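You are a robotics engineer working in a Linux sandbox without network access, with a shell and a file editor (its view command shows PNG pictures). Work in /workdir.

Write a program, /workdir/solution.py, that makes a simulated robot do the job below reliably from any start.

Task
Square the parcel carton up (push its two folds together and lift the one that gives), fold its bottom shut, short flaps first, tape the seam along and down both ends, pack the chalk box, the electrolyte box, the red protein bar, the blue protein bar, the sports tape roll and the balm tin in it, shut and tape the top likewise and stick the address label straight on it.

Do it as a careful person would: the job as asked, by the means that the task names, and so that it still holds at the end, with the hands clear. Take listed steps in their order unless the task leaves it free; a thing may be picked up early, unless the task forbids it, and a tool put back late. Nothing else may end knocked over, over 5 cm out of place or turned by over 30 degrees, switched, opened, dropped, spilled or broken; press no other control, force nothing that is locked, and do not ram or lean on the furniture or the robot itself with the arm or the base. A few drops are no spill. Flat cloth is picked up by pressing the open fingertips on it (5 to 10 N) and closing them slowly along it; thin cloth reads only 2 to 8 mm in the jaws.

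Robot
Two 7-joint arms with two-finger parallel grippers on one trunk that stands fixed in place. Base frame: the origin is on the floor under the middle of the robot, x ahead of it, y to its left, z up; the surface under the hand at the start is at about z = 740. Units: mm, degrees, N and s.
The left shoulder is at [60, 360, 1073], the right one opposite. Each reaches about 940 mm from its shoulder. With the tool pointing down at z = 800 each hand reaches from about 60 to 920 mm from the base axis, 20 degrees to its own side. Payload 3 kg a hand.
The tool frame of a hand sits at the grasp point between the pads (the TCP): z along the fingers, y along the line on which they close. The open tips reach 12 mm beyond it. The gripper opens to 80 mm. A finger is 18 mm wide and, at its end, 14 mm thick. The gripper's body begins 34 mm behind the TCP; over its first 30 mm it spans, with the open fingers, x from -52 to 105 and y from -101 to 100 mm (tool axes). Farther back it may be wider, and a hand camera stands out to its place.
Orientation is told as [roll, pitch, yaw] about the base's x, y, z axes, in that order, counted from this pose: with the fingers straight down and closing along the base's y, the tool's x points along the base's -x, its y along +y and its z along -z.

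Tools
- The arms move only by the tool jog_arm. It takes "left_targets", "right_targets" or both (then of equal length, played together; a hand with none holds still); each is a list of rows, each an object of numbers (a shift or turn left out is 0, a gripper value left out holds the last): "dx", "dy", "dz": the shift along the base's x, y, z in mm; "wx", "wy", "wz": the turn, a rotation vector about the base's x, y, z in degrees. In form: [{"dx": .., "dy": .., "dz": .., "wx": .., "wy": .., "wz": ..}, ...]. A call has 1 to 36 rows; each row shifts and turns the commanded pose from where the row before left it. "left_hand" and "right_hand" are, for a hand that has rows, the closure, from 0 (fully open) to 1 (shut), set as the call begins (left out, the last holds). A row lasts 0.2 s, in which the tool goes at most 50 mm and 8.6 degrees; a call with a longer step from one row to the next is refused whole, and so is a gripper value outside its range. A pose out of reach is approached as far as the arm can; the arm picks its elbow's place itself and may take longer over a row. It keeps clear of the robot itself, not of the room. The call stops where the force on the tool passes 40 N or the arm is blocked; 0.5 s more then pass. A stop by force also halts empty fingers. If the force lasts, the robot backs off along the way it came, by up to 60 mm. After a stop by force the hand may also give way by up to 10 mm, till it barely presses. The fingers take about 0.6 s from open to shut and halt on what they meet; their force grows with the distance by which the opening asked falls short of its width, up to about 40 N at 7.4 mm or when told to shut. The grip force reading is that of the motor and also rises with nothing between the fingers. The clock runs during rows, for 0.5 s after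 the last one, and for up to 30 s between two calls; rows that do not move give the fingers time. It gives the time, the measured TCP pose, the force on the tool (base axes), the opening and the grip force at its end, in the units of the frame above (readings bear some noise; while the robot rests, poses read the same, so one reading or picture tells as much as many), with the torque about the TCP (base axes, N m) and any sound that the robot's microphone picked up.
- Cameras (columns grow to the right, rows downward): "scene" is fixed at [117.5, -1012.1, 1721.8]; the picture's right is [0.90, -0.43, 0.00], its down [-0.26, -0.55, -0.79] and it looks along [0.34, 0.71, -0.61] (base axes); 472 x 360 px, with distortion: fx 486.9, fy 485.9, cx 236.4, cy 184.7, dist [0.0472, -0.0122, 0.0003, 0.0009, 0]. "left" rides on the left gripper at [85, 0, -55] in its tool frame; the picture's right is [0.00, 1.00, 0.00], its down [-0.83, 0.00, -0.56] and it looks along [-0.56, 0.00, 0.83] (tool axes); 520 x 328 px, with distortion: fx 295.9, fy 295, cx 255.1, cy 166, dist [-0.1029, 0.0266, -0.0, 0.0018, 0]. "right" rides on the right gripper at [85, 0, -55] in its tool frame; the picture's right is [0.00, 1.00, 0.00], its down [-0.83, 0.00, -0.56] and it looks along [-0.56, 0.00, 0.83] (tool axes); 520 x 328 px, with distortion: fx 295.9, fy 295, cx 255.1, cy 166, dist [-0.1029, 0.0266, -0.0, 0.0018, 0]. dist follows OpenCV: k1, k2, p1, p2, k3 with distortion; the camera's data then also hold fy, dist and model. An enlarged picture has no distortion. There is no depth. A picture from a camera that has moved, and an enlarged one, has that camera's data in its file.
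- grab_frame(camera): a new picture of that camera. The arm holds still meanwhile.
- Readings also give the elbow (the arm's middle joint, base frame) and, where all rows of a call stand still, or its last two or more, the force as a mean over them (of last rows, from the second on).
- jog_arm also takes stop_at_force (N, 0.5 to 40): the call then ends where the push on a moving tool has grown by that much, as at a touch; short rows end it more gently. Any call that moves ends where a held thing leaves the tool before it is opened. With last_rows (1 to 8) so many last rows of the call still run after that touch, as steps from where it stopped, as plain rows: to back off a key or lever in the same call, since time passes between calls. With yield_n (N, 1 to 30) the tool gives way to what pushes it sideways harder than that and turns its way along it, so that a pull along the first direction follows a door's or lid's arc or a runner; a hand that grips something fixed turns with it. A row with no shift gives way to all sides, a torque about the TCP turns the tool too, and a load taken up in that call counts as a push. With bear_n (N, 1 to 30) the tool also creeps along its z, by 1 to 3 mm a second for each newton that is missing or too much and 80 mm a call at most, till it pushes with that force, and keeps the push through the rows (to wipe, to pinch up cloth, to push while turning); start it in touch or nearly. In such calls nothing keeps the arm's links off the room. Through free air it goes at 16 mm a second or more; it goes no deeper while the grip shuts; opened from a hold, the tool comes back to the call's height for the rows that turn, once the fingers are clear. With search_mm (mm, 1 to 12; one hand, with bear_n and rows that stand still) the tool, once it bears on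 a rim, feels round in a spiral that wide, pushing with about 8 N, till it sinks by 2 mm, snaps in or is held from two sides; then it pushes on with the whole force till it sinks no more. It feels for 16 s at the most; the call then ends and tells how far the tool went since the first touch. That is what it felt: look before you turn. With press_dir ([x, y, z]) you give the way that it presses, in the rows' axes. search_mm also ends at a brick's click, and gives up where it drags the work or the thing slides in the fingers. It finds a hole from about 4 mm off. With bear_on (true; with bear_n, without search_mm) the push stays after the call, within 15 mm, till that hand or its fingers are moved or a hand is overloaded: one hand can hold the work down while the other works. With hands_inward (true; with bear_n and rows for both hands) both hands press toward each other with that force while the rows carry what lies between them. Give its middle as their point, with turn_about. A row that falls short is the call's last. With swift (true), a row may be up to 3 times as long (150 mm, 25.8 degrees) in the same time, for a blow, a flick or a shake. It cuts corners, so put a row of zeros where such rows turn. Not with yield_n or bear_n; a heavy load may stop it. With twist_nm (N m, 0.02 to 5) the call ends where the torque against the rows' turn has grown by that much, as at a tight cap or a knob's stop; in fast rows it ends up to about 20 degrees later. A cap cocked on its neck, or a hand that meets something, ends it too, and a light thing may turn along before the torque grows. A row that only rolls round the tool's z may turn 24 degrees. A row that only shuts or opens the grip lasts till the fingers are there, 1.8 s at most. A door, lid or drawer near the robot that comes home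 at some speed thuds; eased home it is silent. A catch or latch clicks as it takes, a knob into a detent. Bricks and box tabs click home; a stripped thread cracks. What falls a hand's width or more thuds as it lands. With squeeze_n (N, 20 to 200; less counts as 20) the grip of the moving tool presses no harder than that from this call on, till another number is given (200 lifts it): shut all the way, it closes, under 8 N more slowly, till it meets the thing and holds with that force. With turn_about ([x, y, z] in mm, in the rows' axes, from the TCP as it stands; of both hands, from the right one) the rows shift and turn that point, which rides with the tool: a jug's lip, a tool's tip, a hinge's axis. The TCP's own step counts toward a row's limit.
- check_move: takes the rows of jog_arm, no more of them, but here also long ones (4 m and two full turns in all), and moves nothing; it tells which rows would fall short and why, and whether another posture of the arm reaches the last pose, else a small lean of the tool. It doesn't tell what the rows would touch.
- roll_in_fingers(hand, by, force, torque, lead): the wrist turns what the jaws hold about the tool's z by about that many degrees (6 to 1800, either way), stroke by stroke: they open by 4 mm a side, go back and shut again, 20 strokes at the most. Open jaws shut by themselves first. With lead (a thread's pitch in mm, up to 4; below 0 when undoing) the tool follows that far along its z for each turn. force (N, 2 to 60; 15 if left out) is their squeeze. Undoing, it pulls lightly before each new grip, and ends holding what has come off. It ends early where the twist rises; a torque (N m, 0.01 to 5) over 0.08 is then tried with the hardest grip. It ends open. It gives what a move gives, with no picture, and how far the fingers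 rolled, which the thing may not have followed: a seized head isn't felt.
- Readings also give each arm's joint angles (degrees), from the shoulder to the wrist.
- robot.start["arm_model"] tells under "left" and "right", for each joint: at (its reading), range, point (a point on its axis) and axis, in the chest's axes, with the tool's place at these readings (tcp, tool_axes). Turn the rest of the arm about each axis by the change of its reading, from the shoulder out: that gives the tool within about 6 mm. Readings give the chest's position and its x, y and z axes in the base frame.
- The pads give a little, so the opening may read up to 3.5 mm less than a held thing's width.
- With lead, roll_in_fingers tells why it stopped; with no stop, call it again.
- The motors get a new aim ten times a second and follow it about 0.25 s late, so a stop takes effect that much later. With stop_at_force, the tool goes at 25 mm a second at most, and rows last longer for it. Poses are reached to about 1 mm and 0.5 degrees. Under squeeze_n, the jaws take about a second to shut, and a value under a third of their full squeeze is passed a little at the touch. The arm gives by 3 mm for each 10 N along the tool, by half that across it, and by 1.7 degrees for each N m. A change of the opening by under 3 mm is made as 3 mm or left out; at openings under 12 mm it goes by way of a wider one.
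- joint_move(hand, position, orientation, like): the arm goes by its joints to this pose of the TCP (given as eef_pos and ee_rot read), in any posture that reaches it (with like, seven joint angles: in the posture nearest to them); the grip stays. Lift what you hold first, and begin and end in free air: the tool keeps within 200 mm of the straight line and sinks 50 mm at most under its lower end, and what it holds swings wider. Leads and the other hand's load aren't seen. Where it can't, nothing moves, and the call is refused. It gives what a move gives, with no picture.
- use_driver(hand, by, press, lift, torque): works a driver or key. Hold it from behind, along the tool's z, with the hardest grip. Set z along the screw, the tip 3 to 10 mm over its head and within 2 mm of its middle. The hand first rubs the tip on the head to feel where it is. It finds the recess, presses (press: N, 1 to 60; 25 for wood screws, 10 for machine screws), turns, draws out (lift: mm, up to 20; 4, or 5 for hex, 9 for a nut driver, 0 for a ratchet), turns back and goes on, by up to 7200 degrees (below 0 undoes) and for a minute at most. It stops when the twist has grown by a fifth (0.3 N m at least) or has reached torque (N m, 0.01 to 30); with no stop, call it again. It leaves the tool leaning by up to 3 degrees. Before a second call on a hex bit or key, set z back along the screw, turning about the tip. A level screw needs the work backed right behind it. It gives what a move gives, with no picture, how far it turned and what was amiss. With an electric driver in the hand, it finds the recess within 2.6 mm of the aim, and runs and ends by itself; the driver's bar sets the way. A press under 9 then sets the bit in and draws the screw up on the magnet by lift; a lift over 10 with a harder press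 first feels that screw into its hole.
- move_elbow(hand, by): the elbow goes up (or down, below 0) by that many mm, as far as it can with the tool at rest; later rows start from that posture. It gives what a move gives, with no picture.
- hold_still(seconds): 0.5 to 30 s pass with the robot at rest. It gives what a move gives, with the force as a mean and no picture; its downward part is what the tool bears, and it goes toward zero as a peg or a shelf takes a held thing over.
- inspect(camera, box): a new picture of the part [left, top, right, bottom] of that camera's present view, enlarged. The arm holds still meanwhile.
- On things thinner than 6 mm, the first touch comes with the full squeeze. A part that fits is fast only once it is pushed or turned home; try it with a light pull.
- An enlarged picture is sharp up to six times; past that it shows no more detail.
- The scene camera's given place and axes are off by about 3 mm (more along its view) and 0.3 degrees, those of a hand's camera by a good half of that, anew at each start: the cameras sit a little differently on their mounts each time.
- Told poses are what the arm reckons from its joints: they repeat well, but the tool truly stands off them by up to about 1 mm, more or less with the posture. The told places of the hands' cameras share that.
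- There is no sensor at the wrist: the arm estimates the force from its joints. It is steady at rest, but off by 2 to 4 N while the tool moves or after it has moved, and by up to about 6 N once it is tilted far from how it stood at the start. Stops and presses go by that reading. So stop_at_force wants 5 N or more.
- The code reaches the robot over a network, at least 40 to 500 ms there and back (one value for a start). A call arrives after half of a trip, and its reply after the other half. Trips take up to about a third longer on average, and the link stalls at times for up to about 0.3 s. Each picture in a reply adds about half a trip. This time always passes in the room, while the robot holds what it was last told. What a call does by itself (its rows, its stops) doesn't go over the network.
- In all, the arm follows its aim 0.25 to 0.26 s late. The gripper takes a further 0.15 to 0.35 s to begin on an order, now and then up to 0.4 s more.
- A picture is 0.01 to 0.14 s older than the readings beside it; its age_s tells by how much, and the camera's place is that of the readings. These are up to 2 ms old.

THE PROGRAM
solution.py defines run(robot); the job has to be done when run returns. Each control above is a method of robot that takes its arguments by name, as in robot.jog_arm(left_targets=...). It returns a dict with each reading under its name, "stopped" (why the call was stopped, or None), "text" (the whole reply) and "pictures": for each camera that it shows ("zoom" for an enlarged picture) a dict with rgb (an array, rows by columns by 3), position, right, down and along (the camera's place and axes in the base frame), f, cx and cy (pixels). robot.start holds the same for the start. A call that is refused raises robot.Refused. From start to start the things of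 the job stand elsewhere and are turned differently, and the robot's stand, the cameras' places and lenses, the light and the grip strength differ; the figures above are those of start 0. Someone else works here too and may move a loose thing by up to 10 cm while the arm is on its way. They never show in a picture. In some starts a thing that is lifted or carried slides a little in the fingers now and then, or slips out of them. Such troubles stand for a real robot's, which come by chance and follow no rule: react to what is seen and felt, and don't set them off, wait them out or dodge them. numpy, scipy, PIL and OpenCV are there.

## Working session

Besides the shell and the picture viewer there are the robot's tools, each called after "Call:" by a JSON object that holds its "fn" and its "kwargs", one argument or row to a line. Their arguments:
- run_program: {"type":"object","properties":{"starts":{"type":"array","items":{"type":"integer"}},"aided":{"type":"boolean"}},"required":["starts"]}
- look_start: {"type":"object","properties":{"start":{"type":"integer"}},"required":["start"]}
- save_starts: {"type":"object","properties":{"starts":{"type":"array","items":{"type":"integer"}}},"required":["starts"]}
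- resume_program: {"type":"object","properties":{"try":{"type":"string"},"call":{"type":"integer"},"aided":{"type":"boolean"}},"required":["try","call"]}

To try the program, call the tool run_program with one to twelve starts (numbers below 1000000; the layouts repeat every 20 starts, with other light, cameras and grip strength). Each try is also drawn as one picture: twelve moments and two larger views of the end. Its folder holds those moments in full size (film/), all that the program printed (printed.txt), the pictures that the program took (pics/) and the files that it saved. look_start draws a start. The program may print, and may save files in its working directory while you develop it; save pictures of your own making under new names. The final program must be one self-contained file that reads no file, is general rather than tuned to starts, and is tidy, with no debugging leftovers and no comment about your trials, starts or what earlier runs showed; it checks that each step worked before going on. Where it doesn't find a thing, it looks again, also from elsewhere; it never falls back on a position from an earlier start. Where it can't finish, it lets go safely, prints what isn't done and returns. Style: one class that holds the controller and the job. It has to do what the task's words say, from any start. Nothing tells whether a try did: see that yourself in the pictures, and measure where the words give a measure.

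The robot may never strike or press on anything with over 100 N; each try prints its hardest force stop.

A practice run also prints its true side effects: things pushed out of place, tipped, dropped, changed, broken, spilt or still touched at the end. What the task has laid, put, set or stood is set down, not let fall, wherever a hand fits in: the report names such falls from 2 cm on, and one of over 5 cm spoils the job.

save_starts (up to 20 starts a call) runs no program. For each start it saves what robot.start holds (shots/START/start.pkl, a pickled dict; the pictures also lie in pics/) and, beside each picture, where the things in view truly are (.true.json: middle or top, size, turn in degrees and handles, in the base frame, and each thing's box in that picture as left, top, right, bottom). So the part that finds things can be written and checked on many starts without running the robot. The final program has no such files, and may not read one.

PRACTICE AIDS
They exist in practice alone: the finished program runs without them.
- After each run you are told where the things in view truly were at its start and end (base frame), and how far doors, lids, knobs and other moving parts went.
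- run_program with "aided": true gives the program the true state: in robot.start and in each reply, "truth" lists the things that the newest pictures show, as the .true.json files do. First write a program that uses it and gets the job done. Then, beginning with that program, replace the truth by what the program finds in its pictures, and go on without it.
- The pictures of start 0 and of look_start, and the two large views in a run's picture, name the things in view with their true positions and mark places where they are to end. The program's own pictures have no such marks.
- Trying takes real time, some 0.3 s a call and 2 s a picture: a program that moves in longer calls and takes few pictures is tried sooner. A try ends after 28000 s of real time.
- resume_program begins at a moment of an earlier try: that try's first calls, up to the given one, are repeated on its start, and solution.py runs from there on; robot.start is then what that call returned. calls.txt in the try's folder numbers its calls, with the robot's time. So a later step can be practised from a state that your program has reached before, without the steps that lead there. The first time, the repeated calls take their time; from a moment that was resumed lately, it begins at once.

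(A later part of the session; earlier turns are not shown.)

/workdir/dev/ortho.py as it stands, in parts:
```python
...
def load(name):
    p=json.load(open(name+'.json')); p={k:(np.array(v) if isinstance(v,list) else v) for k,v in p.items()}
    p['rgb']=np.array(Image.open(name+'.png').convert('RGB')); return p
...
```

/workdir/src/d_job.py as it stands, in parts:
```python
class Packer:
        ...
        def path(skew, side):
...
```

View /workdir/chk/end101_a.png

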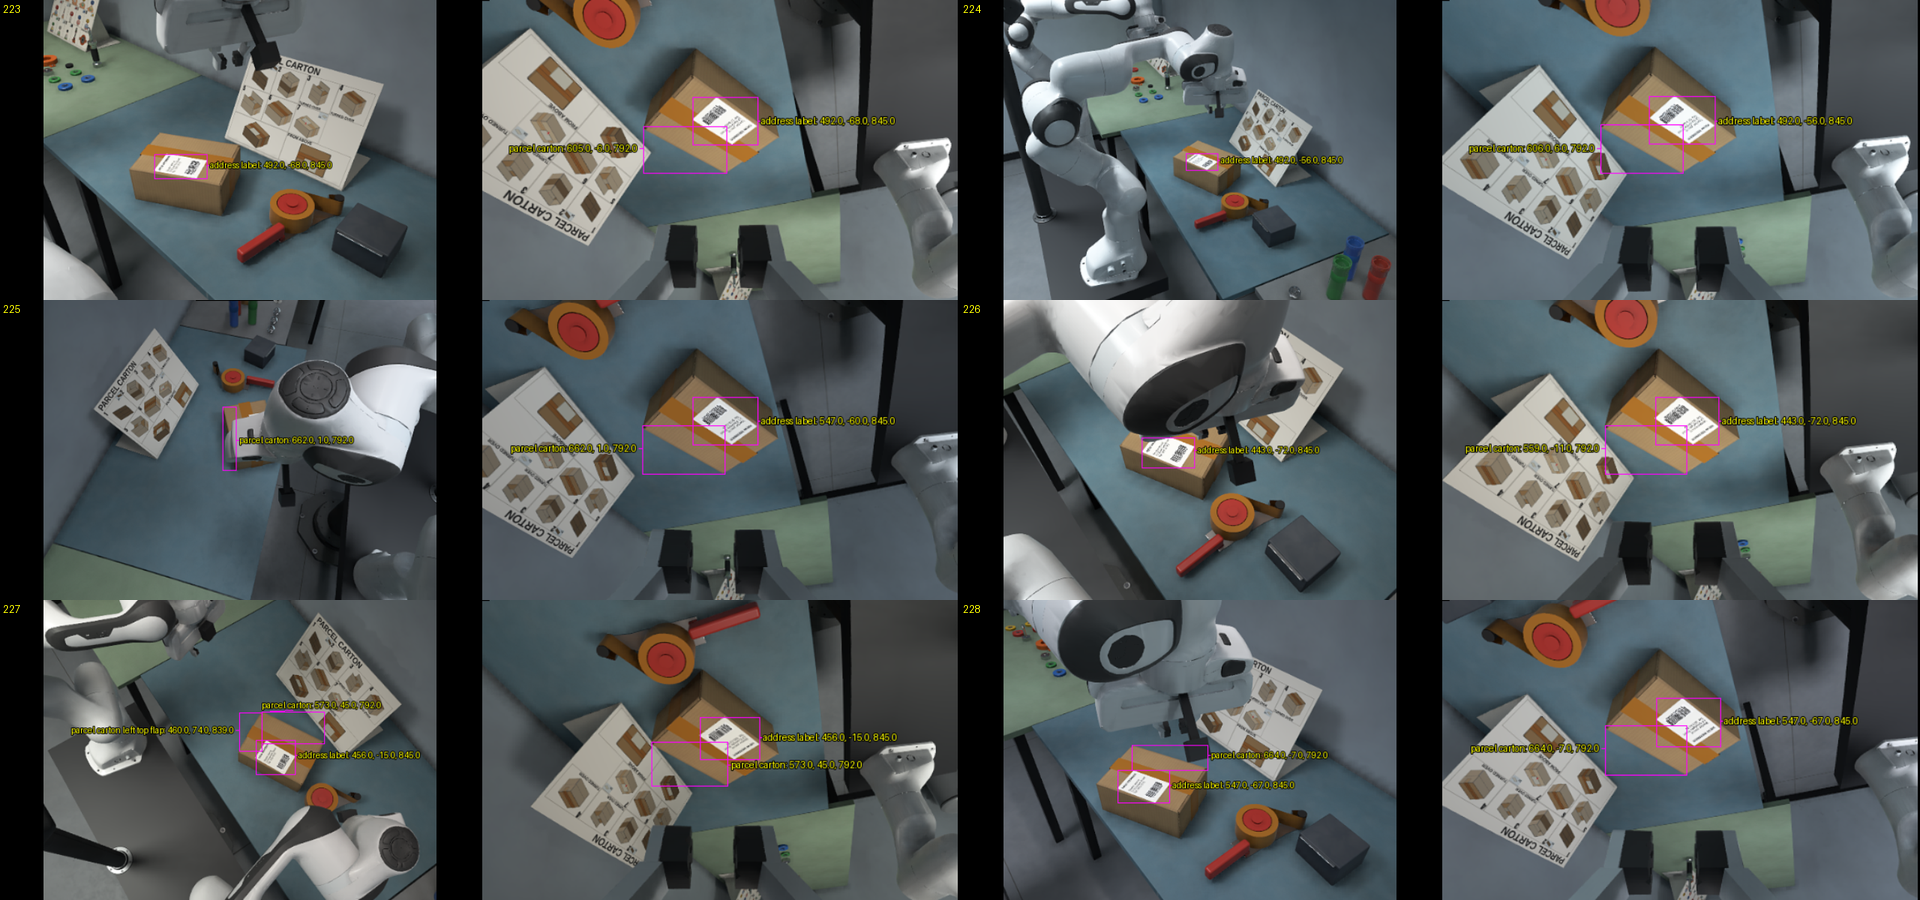

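View /workdir/chk/end101_b.png

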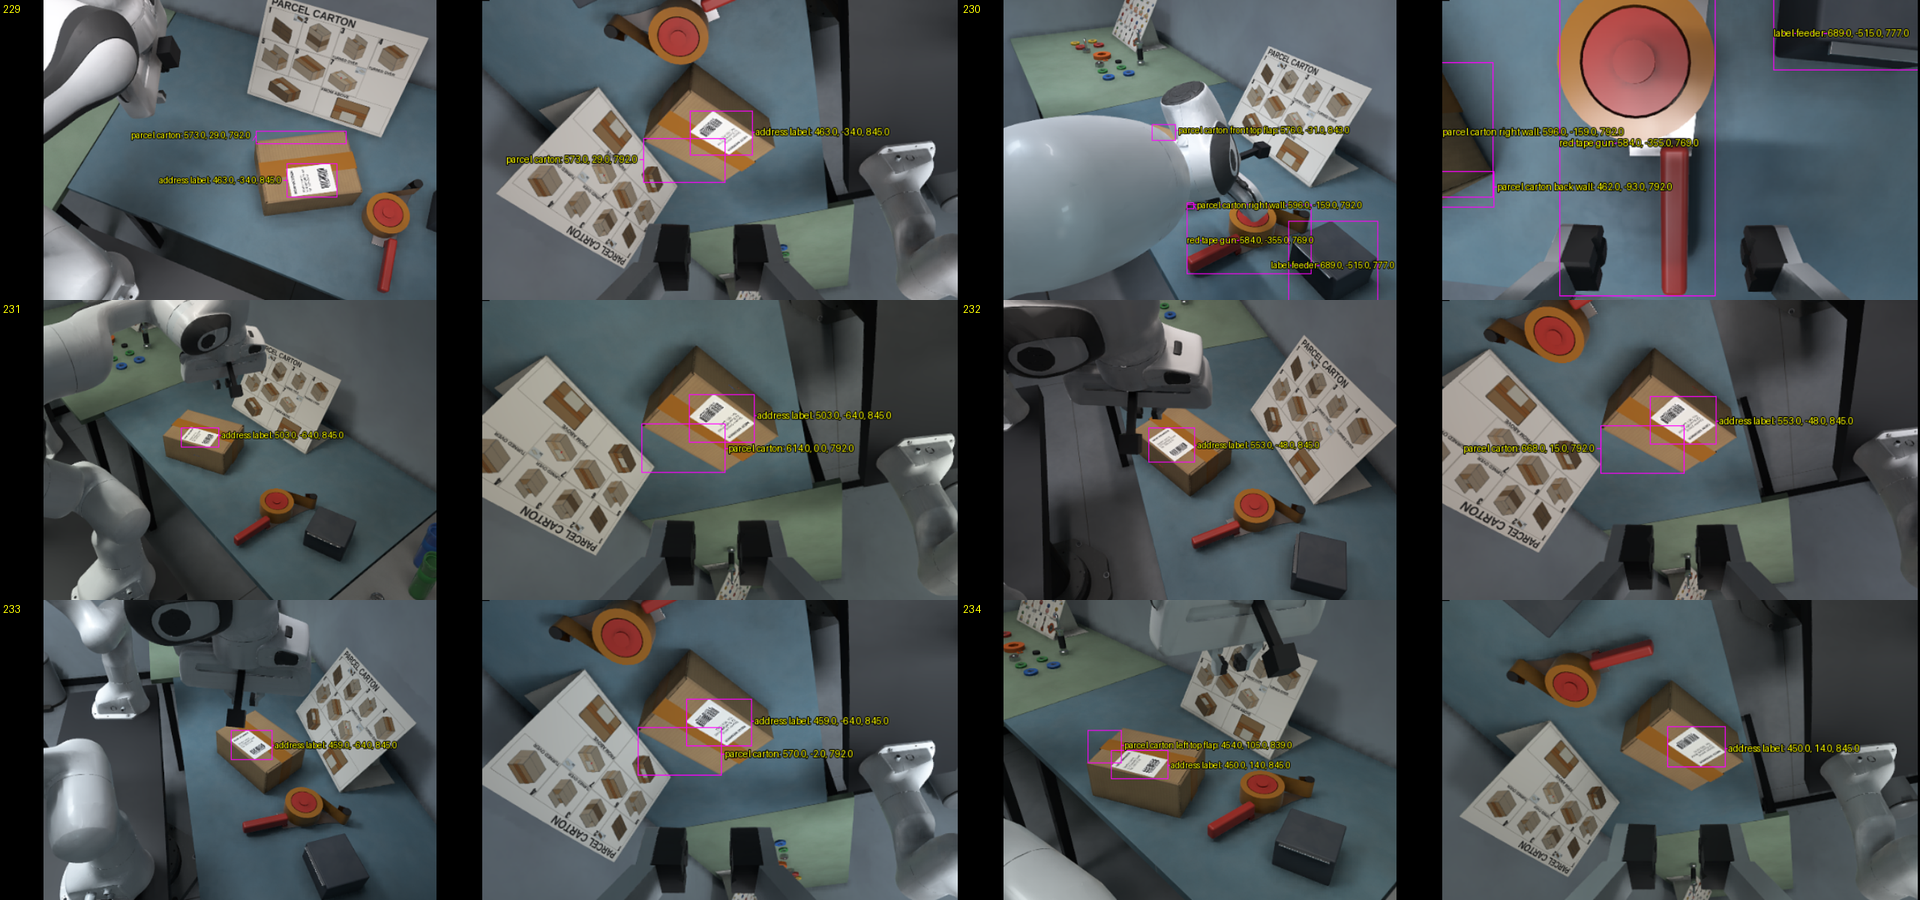

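```bash
cd /workdir && grep -n "def " solution.py | sed -n 1,220p | awk -F'def ' '{printf "%s%s | ", $1, $2}' | sed 's/  */ /g' | fold -w 220; echo; tail -40 runs/101_start230/calls.txt | cut -c1-160
```

```text
34:vec(*a): | 38:unit(v): | 42:sin(deg): | 46:cos(deg): | 50:level(deg): | 55:heading(v): | 59:wrap(deg, period=360): | 63:rot(axis, deg): | 67:frame(z, y): | 74:lean(toward, deg, camera_behind=True): | 80:viewpoint(targ
et, toward, slant, distance): | 86:overlook(spot): | 91:touching(spot, outward, tool): | 97:between(a, b, step, turn): | 103:blend(a, b, n): | 110:shifted(pose, by): | 114:placed(points, pose): | 120:moved(grip, seat, go
al): | 126:block(length, width, low, high, at=(0, 0)): | 131:disc(diameter, low, high, at=(0, 0)): | 135:distance(points, bodies, pose): | 148:hull(opening): | 156:wrist(pose, base): | 164:read_arm(model, chest): | 172:f
orward(arm, q): | 185:skeleton(arm, q): | 198:solve(arm, pose, q, rounds, gap): | 221:best_posture(arm, path, near, gap, keep): | 260:tints(picture): | 268:rise(profile): | 275:calibrate(pictures): | 286: span(centre, a,
 b): | 298:sort_colours(picture, calibration, hand, opening): | 317:carried(view, now, then): | 323:project(view, points): | 328:ground(view, pixels, height): | 334:sight_line(view, pose): | 340:shows(view, *colours): | 
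344:patches(view, colours, height, least, most): | 353:silhouette(view, parts, pose): | 365:share(view, parts, pose, *colours): | 372:taped(view, stations, pose): | 379:fit(views, thing, guess, rigid=False): | 388: cost(
free): | 410:search(view, thing): | 432:table_corners(views): | 467:weights(rest, **given): | 472:tube(slant, height): | 478:lying_tube(slant): | 482:flap(top, outward, angle): | 490:open_carton(top, *angles): | 497:cart
on(shape, starts, length, width, height): | 502:item(it, on_edge=False): | 514:barrier(height): | 519:around(x, y): | 524:fallen_gun(handle, bodies, least, *marks): | 585:grips(name, pose): | 593:by_the_end(pose, camera_
behind): | 598:leeway(name, pose, sites, seam=SEAM, work=WORK_ROOM, form=OPEN[UPRIGHT]): | 613: __init__(self, robot): | 631: steps(self): | 647: run(self): | 661: get_clear(self, for_good): | 663: unload(hand): | 676: p
ose(self, hand): | 680: opening(self, hand): | 683: joints(self, hand): | 686: move(self, step=45, turn=8, jaws=None, may_stop=False, **options): | 713: row(a, b): | 717: nudge(self, hand, by, **options): | 720: set_jaws
(self, hand, opening, rows=4, **options): | 725: wait(self, seconds): | 728: room(self, points, *ignored): | 734: hand_room(self, hand, pose, opening, *ignored): | 738: raised(self, hand, pose, height): | 744: other_arm(
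self, hand): | 748: plan(self, hand, path, like=None): | 750: gap(limbs): | 758: outline(self, hand): | 762: clearance(self, hand, q): | 770: detour(self, hand, start, goal): | 775: spare(bulges): | 793: swing(self, hand
, path, like=None, jog=False): | 803: turn_joints(self, hand, goal, halvings=3): | 819: park(self, *hands): | 825: back_off(self, hand): | 838: lift(self, hand, name, grip, points, width): | 848: holds(self, hand): | 856
: release(self, hand, opening): | 860: put_back(self, hand, seat=None): | 873: bear_on(self, hand, touch, goal): | 884: drag(self, hand, name, touch, shift): | 890: drag_carton(self, along, height, shift): | 898: snap(se
lf, hand): | 901: look(self, hand): | 904: place(self, name): | 909: expect(self, thing, *shape, at=None): | 914: sight(self, name, views, rigid=True): | 930: find(self, name, *hands, rigid=True): | 944: is_at(self, name
, pose): | 947: sightings(self, name, *hands): | 958: approach(self, hand, name, grasp): | 973: watch(self): | 979: survey(self): | 996: fence(self): | 1004: recover(self, hand, name): | 1024: topple(self, hand, name): |
 1026: way(side, camera_behind): | 1034: merit(how): | 1058: gun_access(self, pose): | 1067: free_gun(self): | 1069: merit(shift): | 1074: ease(press): | 1086: flip_gun(self): | 1088: way(behind, sense): | 1099: grasp():
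 | 1120: choose_site(self): | 1132: make_room(self): | 1137: set_aside(self, hand, name): | 1147: free_spot(self, hand): | 1152: merit(spot): | 1160: ease(spot): | 1171: open_up(self): | 1179: square_up(self): | 1191: op
en_tube(self): | 1195: slide(angle): | 1198: left(angle, press): | 1205: right(angle, press): | 1209: over(height): | 1214: squeeze(angles, presses): | 1217: wanted_shift(): | 1252: stand_up(self, ahead, rise, half, *for
m): | 1258: path(skew, side): | 1291: true_up(self, goal, slant, *stages): | 1296: pinch(hand, angle, share): | 1320: slide_carton(self, goal): | 1324: is_at_site(self): | 1329: fold(self, top): | 1340: fold_short(self, 
top): | 1342: pose(hand, angle, gap=0): | 1360: astride(self, top, height): | 1365: fold_long(self, top, near_angle, far_angle): | 1367: hold(height): | 1370: pinch(side, angle, out=0): | 1374: crease(side, start, end): 
| 1377: grasp(side, angle): | 1383: let_go(side, angle): | 1413: press_shut(self, top): | 1420: seal(self, top): | 1432: hold_shut(self, top): | 1452: is_held(self, top): | 1457: reseat(self, top): | 1468: put_gun_away(s
elf, top): | 1481: clear_gun_home(self): | 1494: return_gun(self): | 1499: check_tape(self, top): | 1512: gun_grip(self, pose): | 1518: take_gun(self): | 1520: off_middle(grip): | 1523: grasp(): | 1537: roller_in_hand(se
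lf): | 1548: tape(self, top): | 1555: gun(along, height, slant, twist=0): | 1560: brace(height): | 1563: roll(step, *stations): | 1615: turn_over(self): | 1623: tip_over(self): | 1625: clamp(hand, share, gap, lift=0): | 
1652: pack(self, name): | 1666: lies_inside(self, name): | 1675: near(self, name): | 1680: look_round(self, name): | 1686: access(self, name, pose): | 1691: pick(self, name): | 1693: merit(grip): | 1698: grasp(): | 1716:
 free_item(self, name): | 1731: make_way(self, name): | 1744: rake(self, name, least): | 1746: strokes(shift): | 1777: put_in(self, name): | 1781: at(height, inward=0): | 1799: take_label(self): | 1801: grasp(side, skew)
: | 1805: way(how): | 1808: merit(how): | 1826: stick_label(self): | 1828: hold(height): | 1834: dab(along, height): | 1860:run(robot): | 
641 1315.9 s jog_arm
642 1318.0 s jog_arm
643 1325.7 s jog_arm
644 1327.0 s jog_arm
645 1329.5 s joint_move
646 1330.6 s jog_arm
647 1333.2 s joint_move
648 1334.2 s jog_arm
649 1334.4 s grab_frame
650 1334.8 s grab_frame
651 1335.2 s grab_frame
652 1335.7 s grab_frame
653 1338.2 s jog_arm
654 1340.8 s joint_move
655 1341.7 s jog_arm
656 1342.0 s grab_frame
657 1346.0 s jog_arm
658 1351.1 s joint_move
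659 1352.0 s jog_arm
660 1352.2 s grab_frame
661 1353.6 s jog_arm
662 1354.5 s jog_arm
663 1358.7 s jog_arm
664 1359.0 s grab_frame
665 1361.8 s jog_arm
666 1364.1 s jog_arm
667 1365.8 s jog_arm
668 1368.1 s jog_arm
669 1369.7 s joint_move
670 1371.8 s joint_move
671 1373.1 s joint_move
672 1374.0 s jog_arm
673 1375.0 s jog_arm
674 1376.2 s joint_move
675 1377.2 s jog_arm
676 1382.6 s jog_arm
677 1385.1 s jog_arm
678 1387.0 s jog_arm
679 1388.5 s jog_arm
680 1389.7 s jog_arm
```

```bash
cd /workdir && sed -n 372,378p solution.py; sed -n 611,675p solution.py; sed -n 1420,1432p solution.py; sed -n 1468,1512p solution.py; sed -n 1548,1614p solution.py; sed -n 1826,1861p solution.py; ls runs/101_start230/pics | grep png | tail -22 | tr '\n' ' '
```

```text
def taped(view, stations, pose):
    """How much warmer the carton's colour is on the seam's line than beside it, at (along, height) stations."""
    points = [[(along, across, height) for across in (-58, -46, -12, -6, 6, 12, 46, 58)] for along, height in stations]
    warmth = cv2.remap(view.warmth, project(view, placed(points, pose)).astype(np.float32), None, cv2.INTER_LINEAR)
    return warmth[:, 2:6].mean(1) - warmth[:, [0, 1, 6, 7]].mean(1)


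    """Drives the robot through the job."""

    def __init__(self, robot):
        self.robot = robot
        self.last = robot.start
        chest = np.array(self.last["chest position"], float)
        self.arms = {h: read_arm(self.last["arm_model"][h], chest) for h in HANDS}
        self.aim = {h: self.pose(h) for h in HANDS}         # where each hand was last told to go
        self.loads = {}                                     # what each hand carries
        self.dropped = set()                                # the items that may have got into the carton
        self.fallen = set()                                 # what has slipped out and has not been seen since
        self.cameras = {}
        self.things = dict(THINGS)
        self.poses = {}                                     # where each thing on the table was seen last
        self.site = BEST_SITE                               # where the carton is worked on
        self.corners = None                                 # of the table
        self.gun_home = None                                # where the gun belongs, while it is away from there
        self.gun_seat = None                                # where it was lifted last
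        self.taped = False                                  # whether a strip is laid and has yet to be checked

    def steps(self):
        return [("find the things", self.survey),
                ("make room", self.make_room),
                ("open the carton", self.open_up),
                ("square it", self.square_up),
                ("fold the bottom shut", partial(self.fold, ON_LEGS)),
                ("tape the bottom", partial(self.seal, ON_LEGS)),
                ("keep the room free", self.make_room),
                ("turn the carton over", self.turn_over),
                *[("pack the " + name, partial(self.pack, name)) for name in ITEMS],
                ("fold the top shut", partial(self.fold, UPRIGHT)),
                ("tape the top", partial(self.seal, UPRIGHT)),
                ("take the label", self.take_label),
                ("stick the label on", self.stick_label),
                ("put the tape gun back", self.return_gun)]

    def run(self):
        steps = self.steps()
        for k, (what, step) in enumerate(steps):
            for last_try in (False, False, False, True):
                try:
                    step()
                    break
                except (Trouble, self.robot.Refused) as why:
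                    print(f"Trouble in trying to {what}: {why}")
                    self.get_clear(last_try)
            else:
                return print("Not done: " + ", ".join(what for what, _ in steps[k:]) + ".")
        print("The parcel is packed, taped and labelled.")

    def get_clear(self, for_good):
        """Draws the hands back and sets their loads down, so that a step can begin anew; the label stays in hand."""
        def unload(hand):
            if self.holds(hand) and (for_good or self.loads[hand].name != "label"):
                self.put_back(hand)

        for clear in (self.back_off, unload, self.park):
            for hand in reversed(HANDS):
                try:
                    clear(hand)
                except (Trouble, self.robot.Refused) as why:
                    print(f"The {hand} hand does not get clear: {why}")

    # ---- moving ----

    def seal(self, top):
        """Tapes the seam, puts the gun down and checks the strip."""
        if not self.taped:
            self.recover("right", "tape gun")
            self.hold_shut(top)
            self.take_gun()
            self.tape(top)
            self.taped = True
            self.put_gun_away(top)
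        self.taped = False
        self.check_tape(top)

    def hold_shut(self, top):
    def put_gun_away(self, top):
        """Lays the gun down: where it belongs, if it is not in the way there or if the top is taped."""
        load = self.loads["right"]
        aside = top == ON_LEGS and leeway("tape gun", self.gun_home, self.site[None])[0] < 0
        seat = self.free_spot("right") if aside else self.gun_home
        self.swing("right", [self.raised("right", moved(load.grip, load.seat, seat), h) for h in (200, 45, 0)])
        if top == UPRIGHT:
            self.clear_gun_home()
        self.park("left")
        self.put_back("right", seat)
        if not aside:
            self.gun_home = None

    def clear_gun_home(self):
        """Slides the taped carton to the left, if it stands where the gun belongs."""
        shifts = np.outer(range(0, 130, 10), Y)
        for wanted in (5, 0, 0, 0):
            room = leeway("tape gun", self.gun_home, self.place("carton")[0] + shifts, self.poses["carton"][2],
                          OUTLINE, SHUT[UPRIGHT])
            if room[0] >= wanted:
                return
            self.drag_carton(85, UPRIGHT, shifts[np.argmax(room.clip(None, 15))])
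            self.park("left")
            self.find("carton", "left")
        raise Trouble("the carton stays in the gun's way")

    def return_gun(self):
        if self.gun_home is not None:
            self.take_gun()
            self.put_gun_away(UPRIGHT)

    def check_tape(self, top):
        """Sees that the carton stays shut, with tape all along its seam and down both ends."""
        centre, s, _ = self.place("carton")
        for hand, inward in zip(HANDS, (-s, s)):
            self.swing(hand, [viewpoint(centre + Z * top, inward, 50, 480)], PARK_POSTURE)
        views = [self.look(h) for h in HANDS]
        if not self.sight("carton", views):
            raise Trouble("the flaps do not stay shut")
        stations = np.array([(123, top - down) for down in (40, 30, 20, 10)] + [(a, top) for a in range(112, -1, -8)])
        contrast = [taped(view, stations * (side, 1), self.poses["carton"]) for view, side in zip(views, (1, -1))]
        if np.min(contrast) < 0.15:
            raise Trouble("the strip is not whole")

    def gun_grip(self, pose):
    def tape(self, top):
        """Rolls the gun up the right end, along the seam and down the left end, and cuts the tape there.

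        On the ends, the wrist twists on to press the roller; more and more, since the handle prises the jaws open.
        """
        centre, s, far = self.place("carton")

        def gun(along, height, slant, twist=0):
            u, v = s * sin(slant) - Z * cos(slant), -s * cos(slant) - Z * sin(slant)
            tool = np.column_stack([u, v, np.cross(u, v)]) @ GUN_TOOL
            return centre + s * along + Z * (top + height) - tool @ roller, rot(far, twist) @ tool

        def brace(height):
            return centre + far * 76 + s * 60 + Z * (top + 15 + height), lean(-far, 36)

        def roll(step, *stations):
            """Moves the roller on straight lines through (along, height, slant, twist) stations."""
            poses = []
            for station in stations:
                n = int(np.ceil(max(abs(vec(*station) - at) / (step, step, 3, 1.5)))) or 1
                poses += [gun(*p) for p in np.linspace(at, station, n + 1)[1:]]
                at[:] = station
            self.move(right=poses)
            return self.last["right_wrist_force"][2]

        wall = 123.3 + 12
        at = vec(-wall - 40, 60, 12, 0)
        roller = (GUN_ROLLER - GUN_GRIP) @ GUN_TOOL
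        self.swing("right", [gun(*at), gun(-wall, -50, 12, 8), gun(-wall, 12, 12), gun(0, 12, 0), gun(wall, 12, -48),
                             gun(wall, -50, -52, -12), gun(wall + 10, -50, -26)], TAPE_POSTURE)
        roller = self.roller_in_hand()
        roll(30, (-wall - 40, -50, 12, 0), (-wall - 8, -50, 12, 0))
        for twist in (6, 8, 10, 12):
            roll(3, (-wall, -50, 12, at[3]), (-wall, -50, 12, twist))
            if "heard: rip" in self.last["text"]:       # the tape has taken
                break
        else:
            roll(6, (-wall - 8, -50, 12, 0), (-wall - 40, -50, 12, 0))
            raise Trouble("the tape does not take")
        roll(4, (-wall, -2, 12, twist + 4.5))
        free = roll(4, (-wall + 1, 5, 12, twist + 1), (-wall + 2, 13, 12, twist - 5), (-wall + 8, 16, 12, 0),
                    (-wall + 20, 16, 12, 0))
        height = next((h for h in np.arange(13.5, -6, -1.5) if roll(3, (-wall + 20, h, 12, 0)) > free + 6), None)
        if height is None:
            raise Trouble("the roller does not meet the top")
        roller, at[1] = roller + GUN_TOOL[0] * (height - 9), 9
        roll(10, (-20, 8.5, 5, 0))
        if self.opening("right") > 25:
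            raise Trouble("the roller has caught on something")
        self.move(left=shifted(self.astride(top, 70), s * 40))
        self.swing("left", [shifted(brace(70), s * 30), brace(0)], BRACE_POSTURE)
        self.move(left=brace(15))
        self.move(left=brace(-8), step=4)
        roll(10, (30, 8.5, -13, 0), (wall - 18, 6, -46, 0))
        for wide in wall + vec(0, 4, 8):
            roll(4, (wall - 7, 8, -48, 0), (wide - 1, 10, -48, 0), (wide + 3, 2, -48, 0), (wide, -8, -47.5, -2.5))
            borne = roll(4, (wall, -15, -47.5, -6))
            if borne < free + 10:
                break
        roll(4, (wall, -50, -47.5, -18))
        roll(4, (wall + 1, -50, -40, -13), (wall + 7, -50, -26, -9))
        roll(6, (wall + 22, -50, -30, -4))
        roll(30, (wall + 14, -5, -44, 0), (wall + 8, 26, -44, 0), (wall - 20, 32, -44, 0), (30, 50, -15, 0))
        self.nudge("left", Z * 80 + far * 20)

    # ---- turning over ----

    def stick_label(self):
        """Lays the label on the near flap, along the seam, presses it down all over and sees that it lies straight."""
        def hold(height):
            back = np.interp(height, [34, 50, 70, 85], [103, 98, 86, 73.5])
            load = self.loads["right"]
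            tool = rot(far, 54 - 40) @ rot(Z, heading(s) - load.seat[2]) @ load.grip[1]
            return middle + s * (62 - back) + Z * height + 12 * (s * cos(40) - Z * sin(40) - tool[:, 2]), tool

        def dab(along, height):
            return middle + s * along + Z * (14.9 + height), lean(-s, 30)

        self.set_jaws("left", 30)
        for centre, s, far in self.sightings("carton", "left"):
            middle = centre - far * 43.5 + Z * UPRIGHT
            if "right" in self.loads:
                self.swing("right", [hold(130), hold(34)])
            self.swing("left", [dab(130, 90), dab(45, 0), dab(-50, 0)])
        if "right" in self.loads:
            self.move(right=[hold(h) for h in (85, 70, 50, 34)], step=6)
            self.move(left=dab(42, 15))
            self.move(left=dab(42, -3), step=3)
            self.release("right", 16)
            self.nudge("right", -s * 32 + Z * 8, step=3)
            self.nudge("right", -s * 60 + Z * 80)
        for opening in (4, 30, 50):
            self.move(left=[dab(45, 8)] * 3, jaws=dict(left=opening), step=20)
            self.move(left=[dab(along, h) for along in np.linspace(45, -50, 7) for h in (5, 1, -3, -3, 5)], step=20)
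        self.nudge("left", Z * 100 + s * 40)
        self.watch()
        quality, pose = fit([self.look(h) for h in HANDS], STUCK_LABEL, vec(*middle[:2], heading(s)))
        if quality < 0.8 or abs(wrap(pose[2] - self.poses["carton"][2], 180)) > 6:
            raise Trouble("it does not lie flat and straight")


def run(robot):
    Packer(robot).run()
549_right.png 561_left.png 562_right.png 568_left.png 569_right.png 602_left.png 603_right.png 607_right.png 611_right.png 618_right.png 666_left.png 667_right.png 671_right.png 677_right.png 685_left.png 706_left.png 707_right.png 708_left.png 709_right.png 713_right.png 717_right.png 721_right.png 
```

```bash
cd /workdir && python3 - <<'E'
import json,glob,numpy as np,os
from PIL import Image, ImageDraw
rows={}
for s in range(223,235):
    fs=sorted(glob.glob(f'runs/101_start{s}/pics/*.json'),key=lambda f:int(os.path.basename(f).split('_')[0]))
    L=[]
    for f in fs:
        d=json.load(open(f))
        a=d.get('along') or d.get('forward')
        L.append((f,np.array(a) if a is not None else None,d))
    if s==223: print(L[0][2].keys())
    pairs=[]
    for (f,a,d),(g,b,e) in zip(L,L[1:]):
        if a is None or b is None: continue
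        if 'left' in os.path.basename(f) and 'right' in os.path.basename(g) and abs(a[2]-b[2])<0.02 and np.linalg.norm(a[:2]+b[:2])<0.05 and (abs(a[2]+0.643)<.02 or abs(a[2]+.766)<.02):
            pairs.append((f,g))
    rows[s]=pairs; print(s,[(os.path.basename(f),os.path.basename(g)) for f,g in pairs])
for name,ss in (('a',range(223,229)),('b',range(229,235))):
    W,H=260,260
    M=Image.new('RGB',(W*8//1,H*3))
    for k,s in enumerate(ss):
        for j,f in enumerate([x for p in rows[s][-2:] for x in p]):
            im=Image.open(f[:-5]+'.png').convert('RGB').crop((180,80,340,240)).resize((W,H),Image.LANCZOS)
            a=np.asarray(im).astype(float)/255; im=Image.fromarray((a**0.65*255).astype('uint8'))
            ImageDraw.Draw(im).text((3,3),f"{s} {'bottom' if j<2 else 'top'} {os.path.basename(f)[:-5]}",fill=(255,255,0))
            M.paste(im,(((k%2)*4+j)*W,(k//2)*H))
    M.save(f'chk/tape101_{name}.png')
E
```

```text
dict_keys(['position', 'right', 'down', 'along', 'f', 'cx', 'cy', 'fy', 'dist', 'model', 'age_s'])
223 [('284_left.json', '285_right.json'), ('663_left.json', '664_right.json')]
224 [('278_left.json', '279_right.json'), ('627_left.json', '628_right.json')]
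225 [('253_left.json', '254_right.json'), ('624_left.json', '625_right.json')]
226 [('273_left.json', '274_right.json'), ('664_left.json', '665_right.json')]
227 [('273_left.json', '274_right.json'), ('713_left.json', '714_right.json')]
228 [('254_left.json', '255_right.json'), ('601_left.json', '602_right.json')]
229 [('307_left.json', '308_right.json'), ('717_left.json', '718_right.json')]
230 [('282_left.json', '283_right.json'), ('666_left.json', '667_right.json')]
231 [('417_left.json', '418_right.json'), ('977_left.json', '978_right.json')]
232 [('256_left.json', '257_right.json'), ('607_left.json', '608_right.json')]
233 [('348_left.json', '349_right.json'), ('729_left.json', '730_right.json')]
234 [('266_left.json', '267_right.json'), ('673_left.json', '674_right.json')]
```

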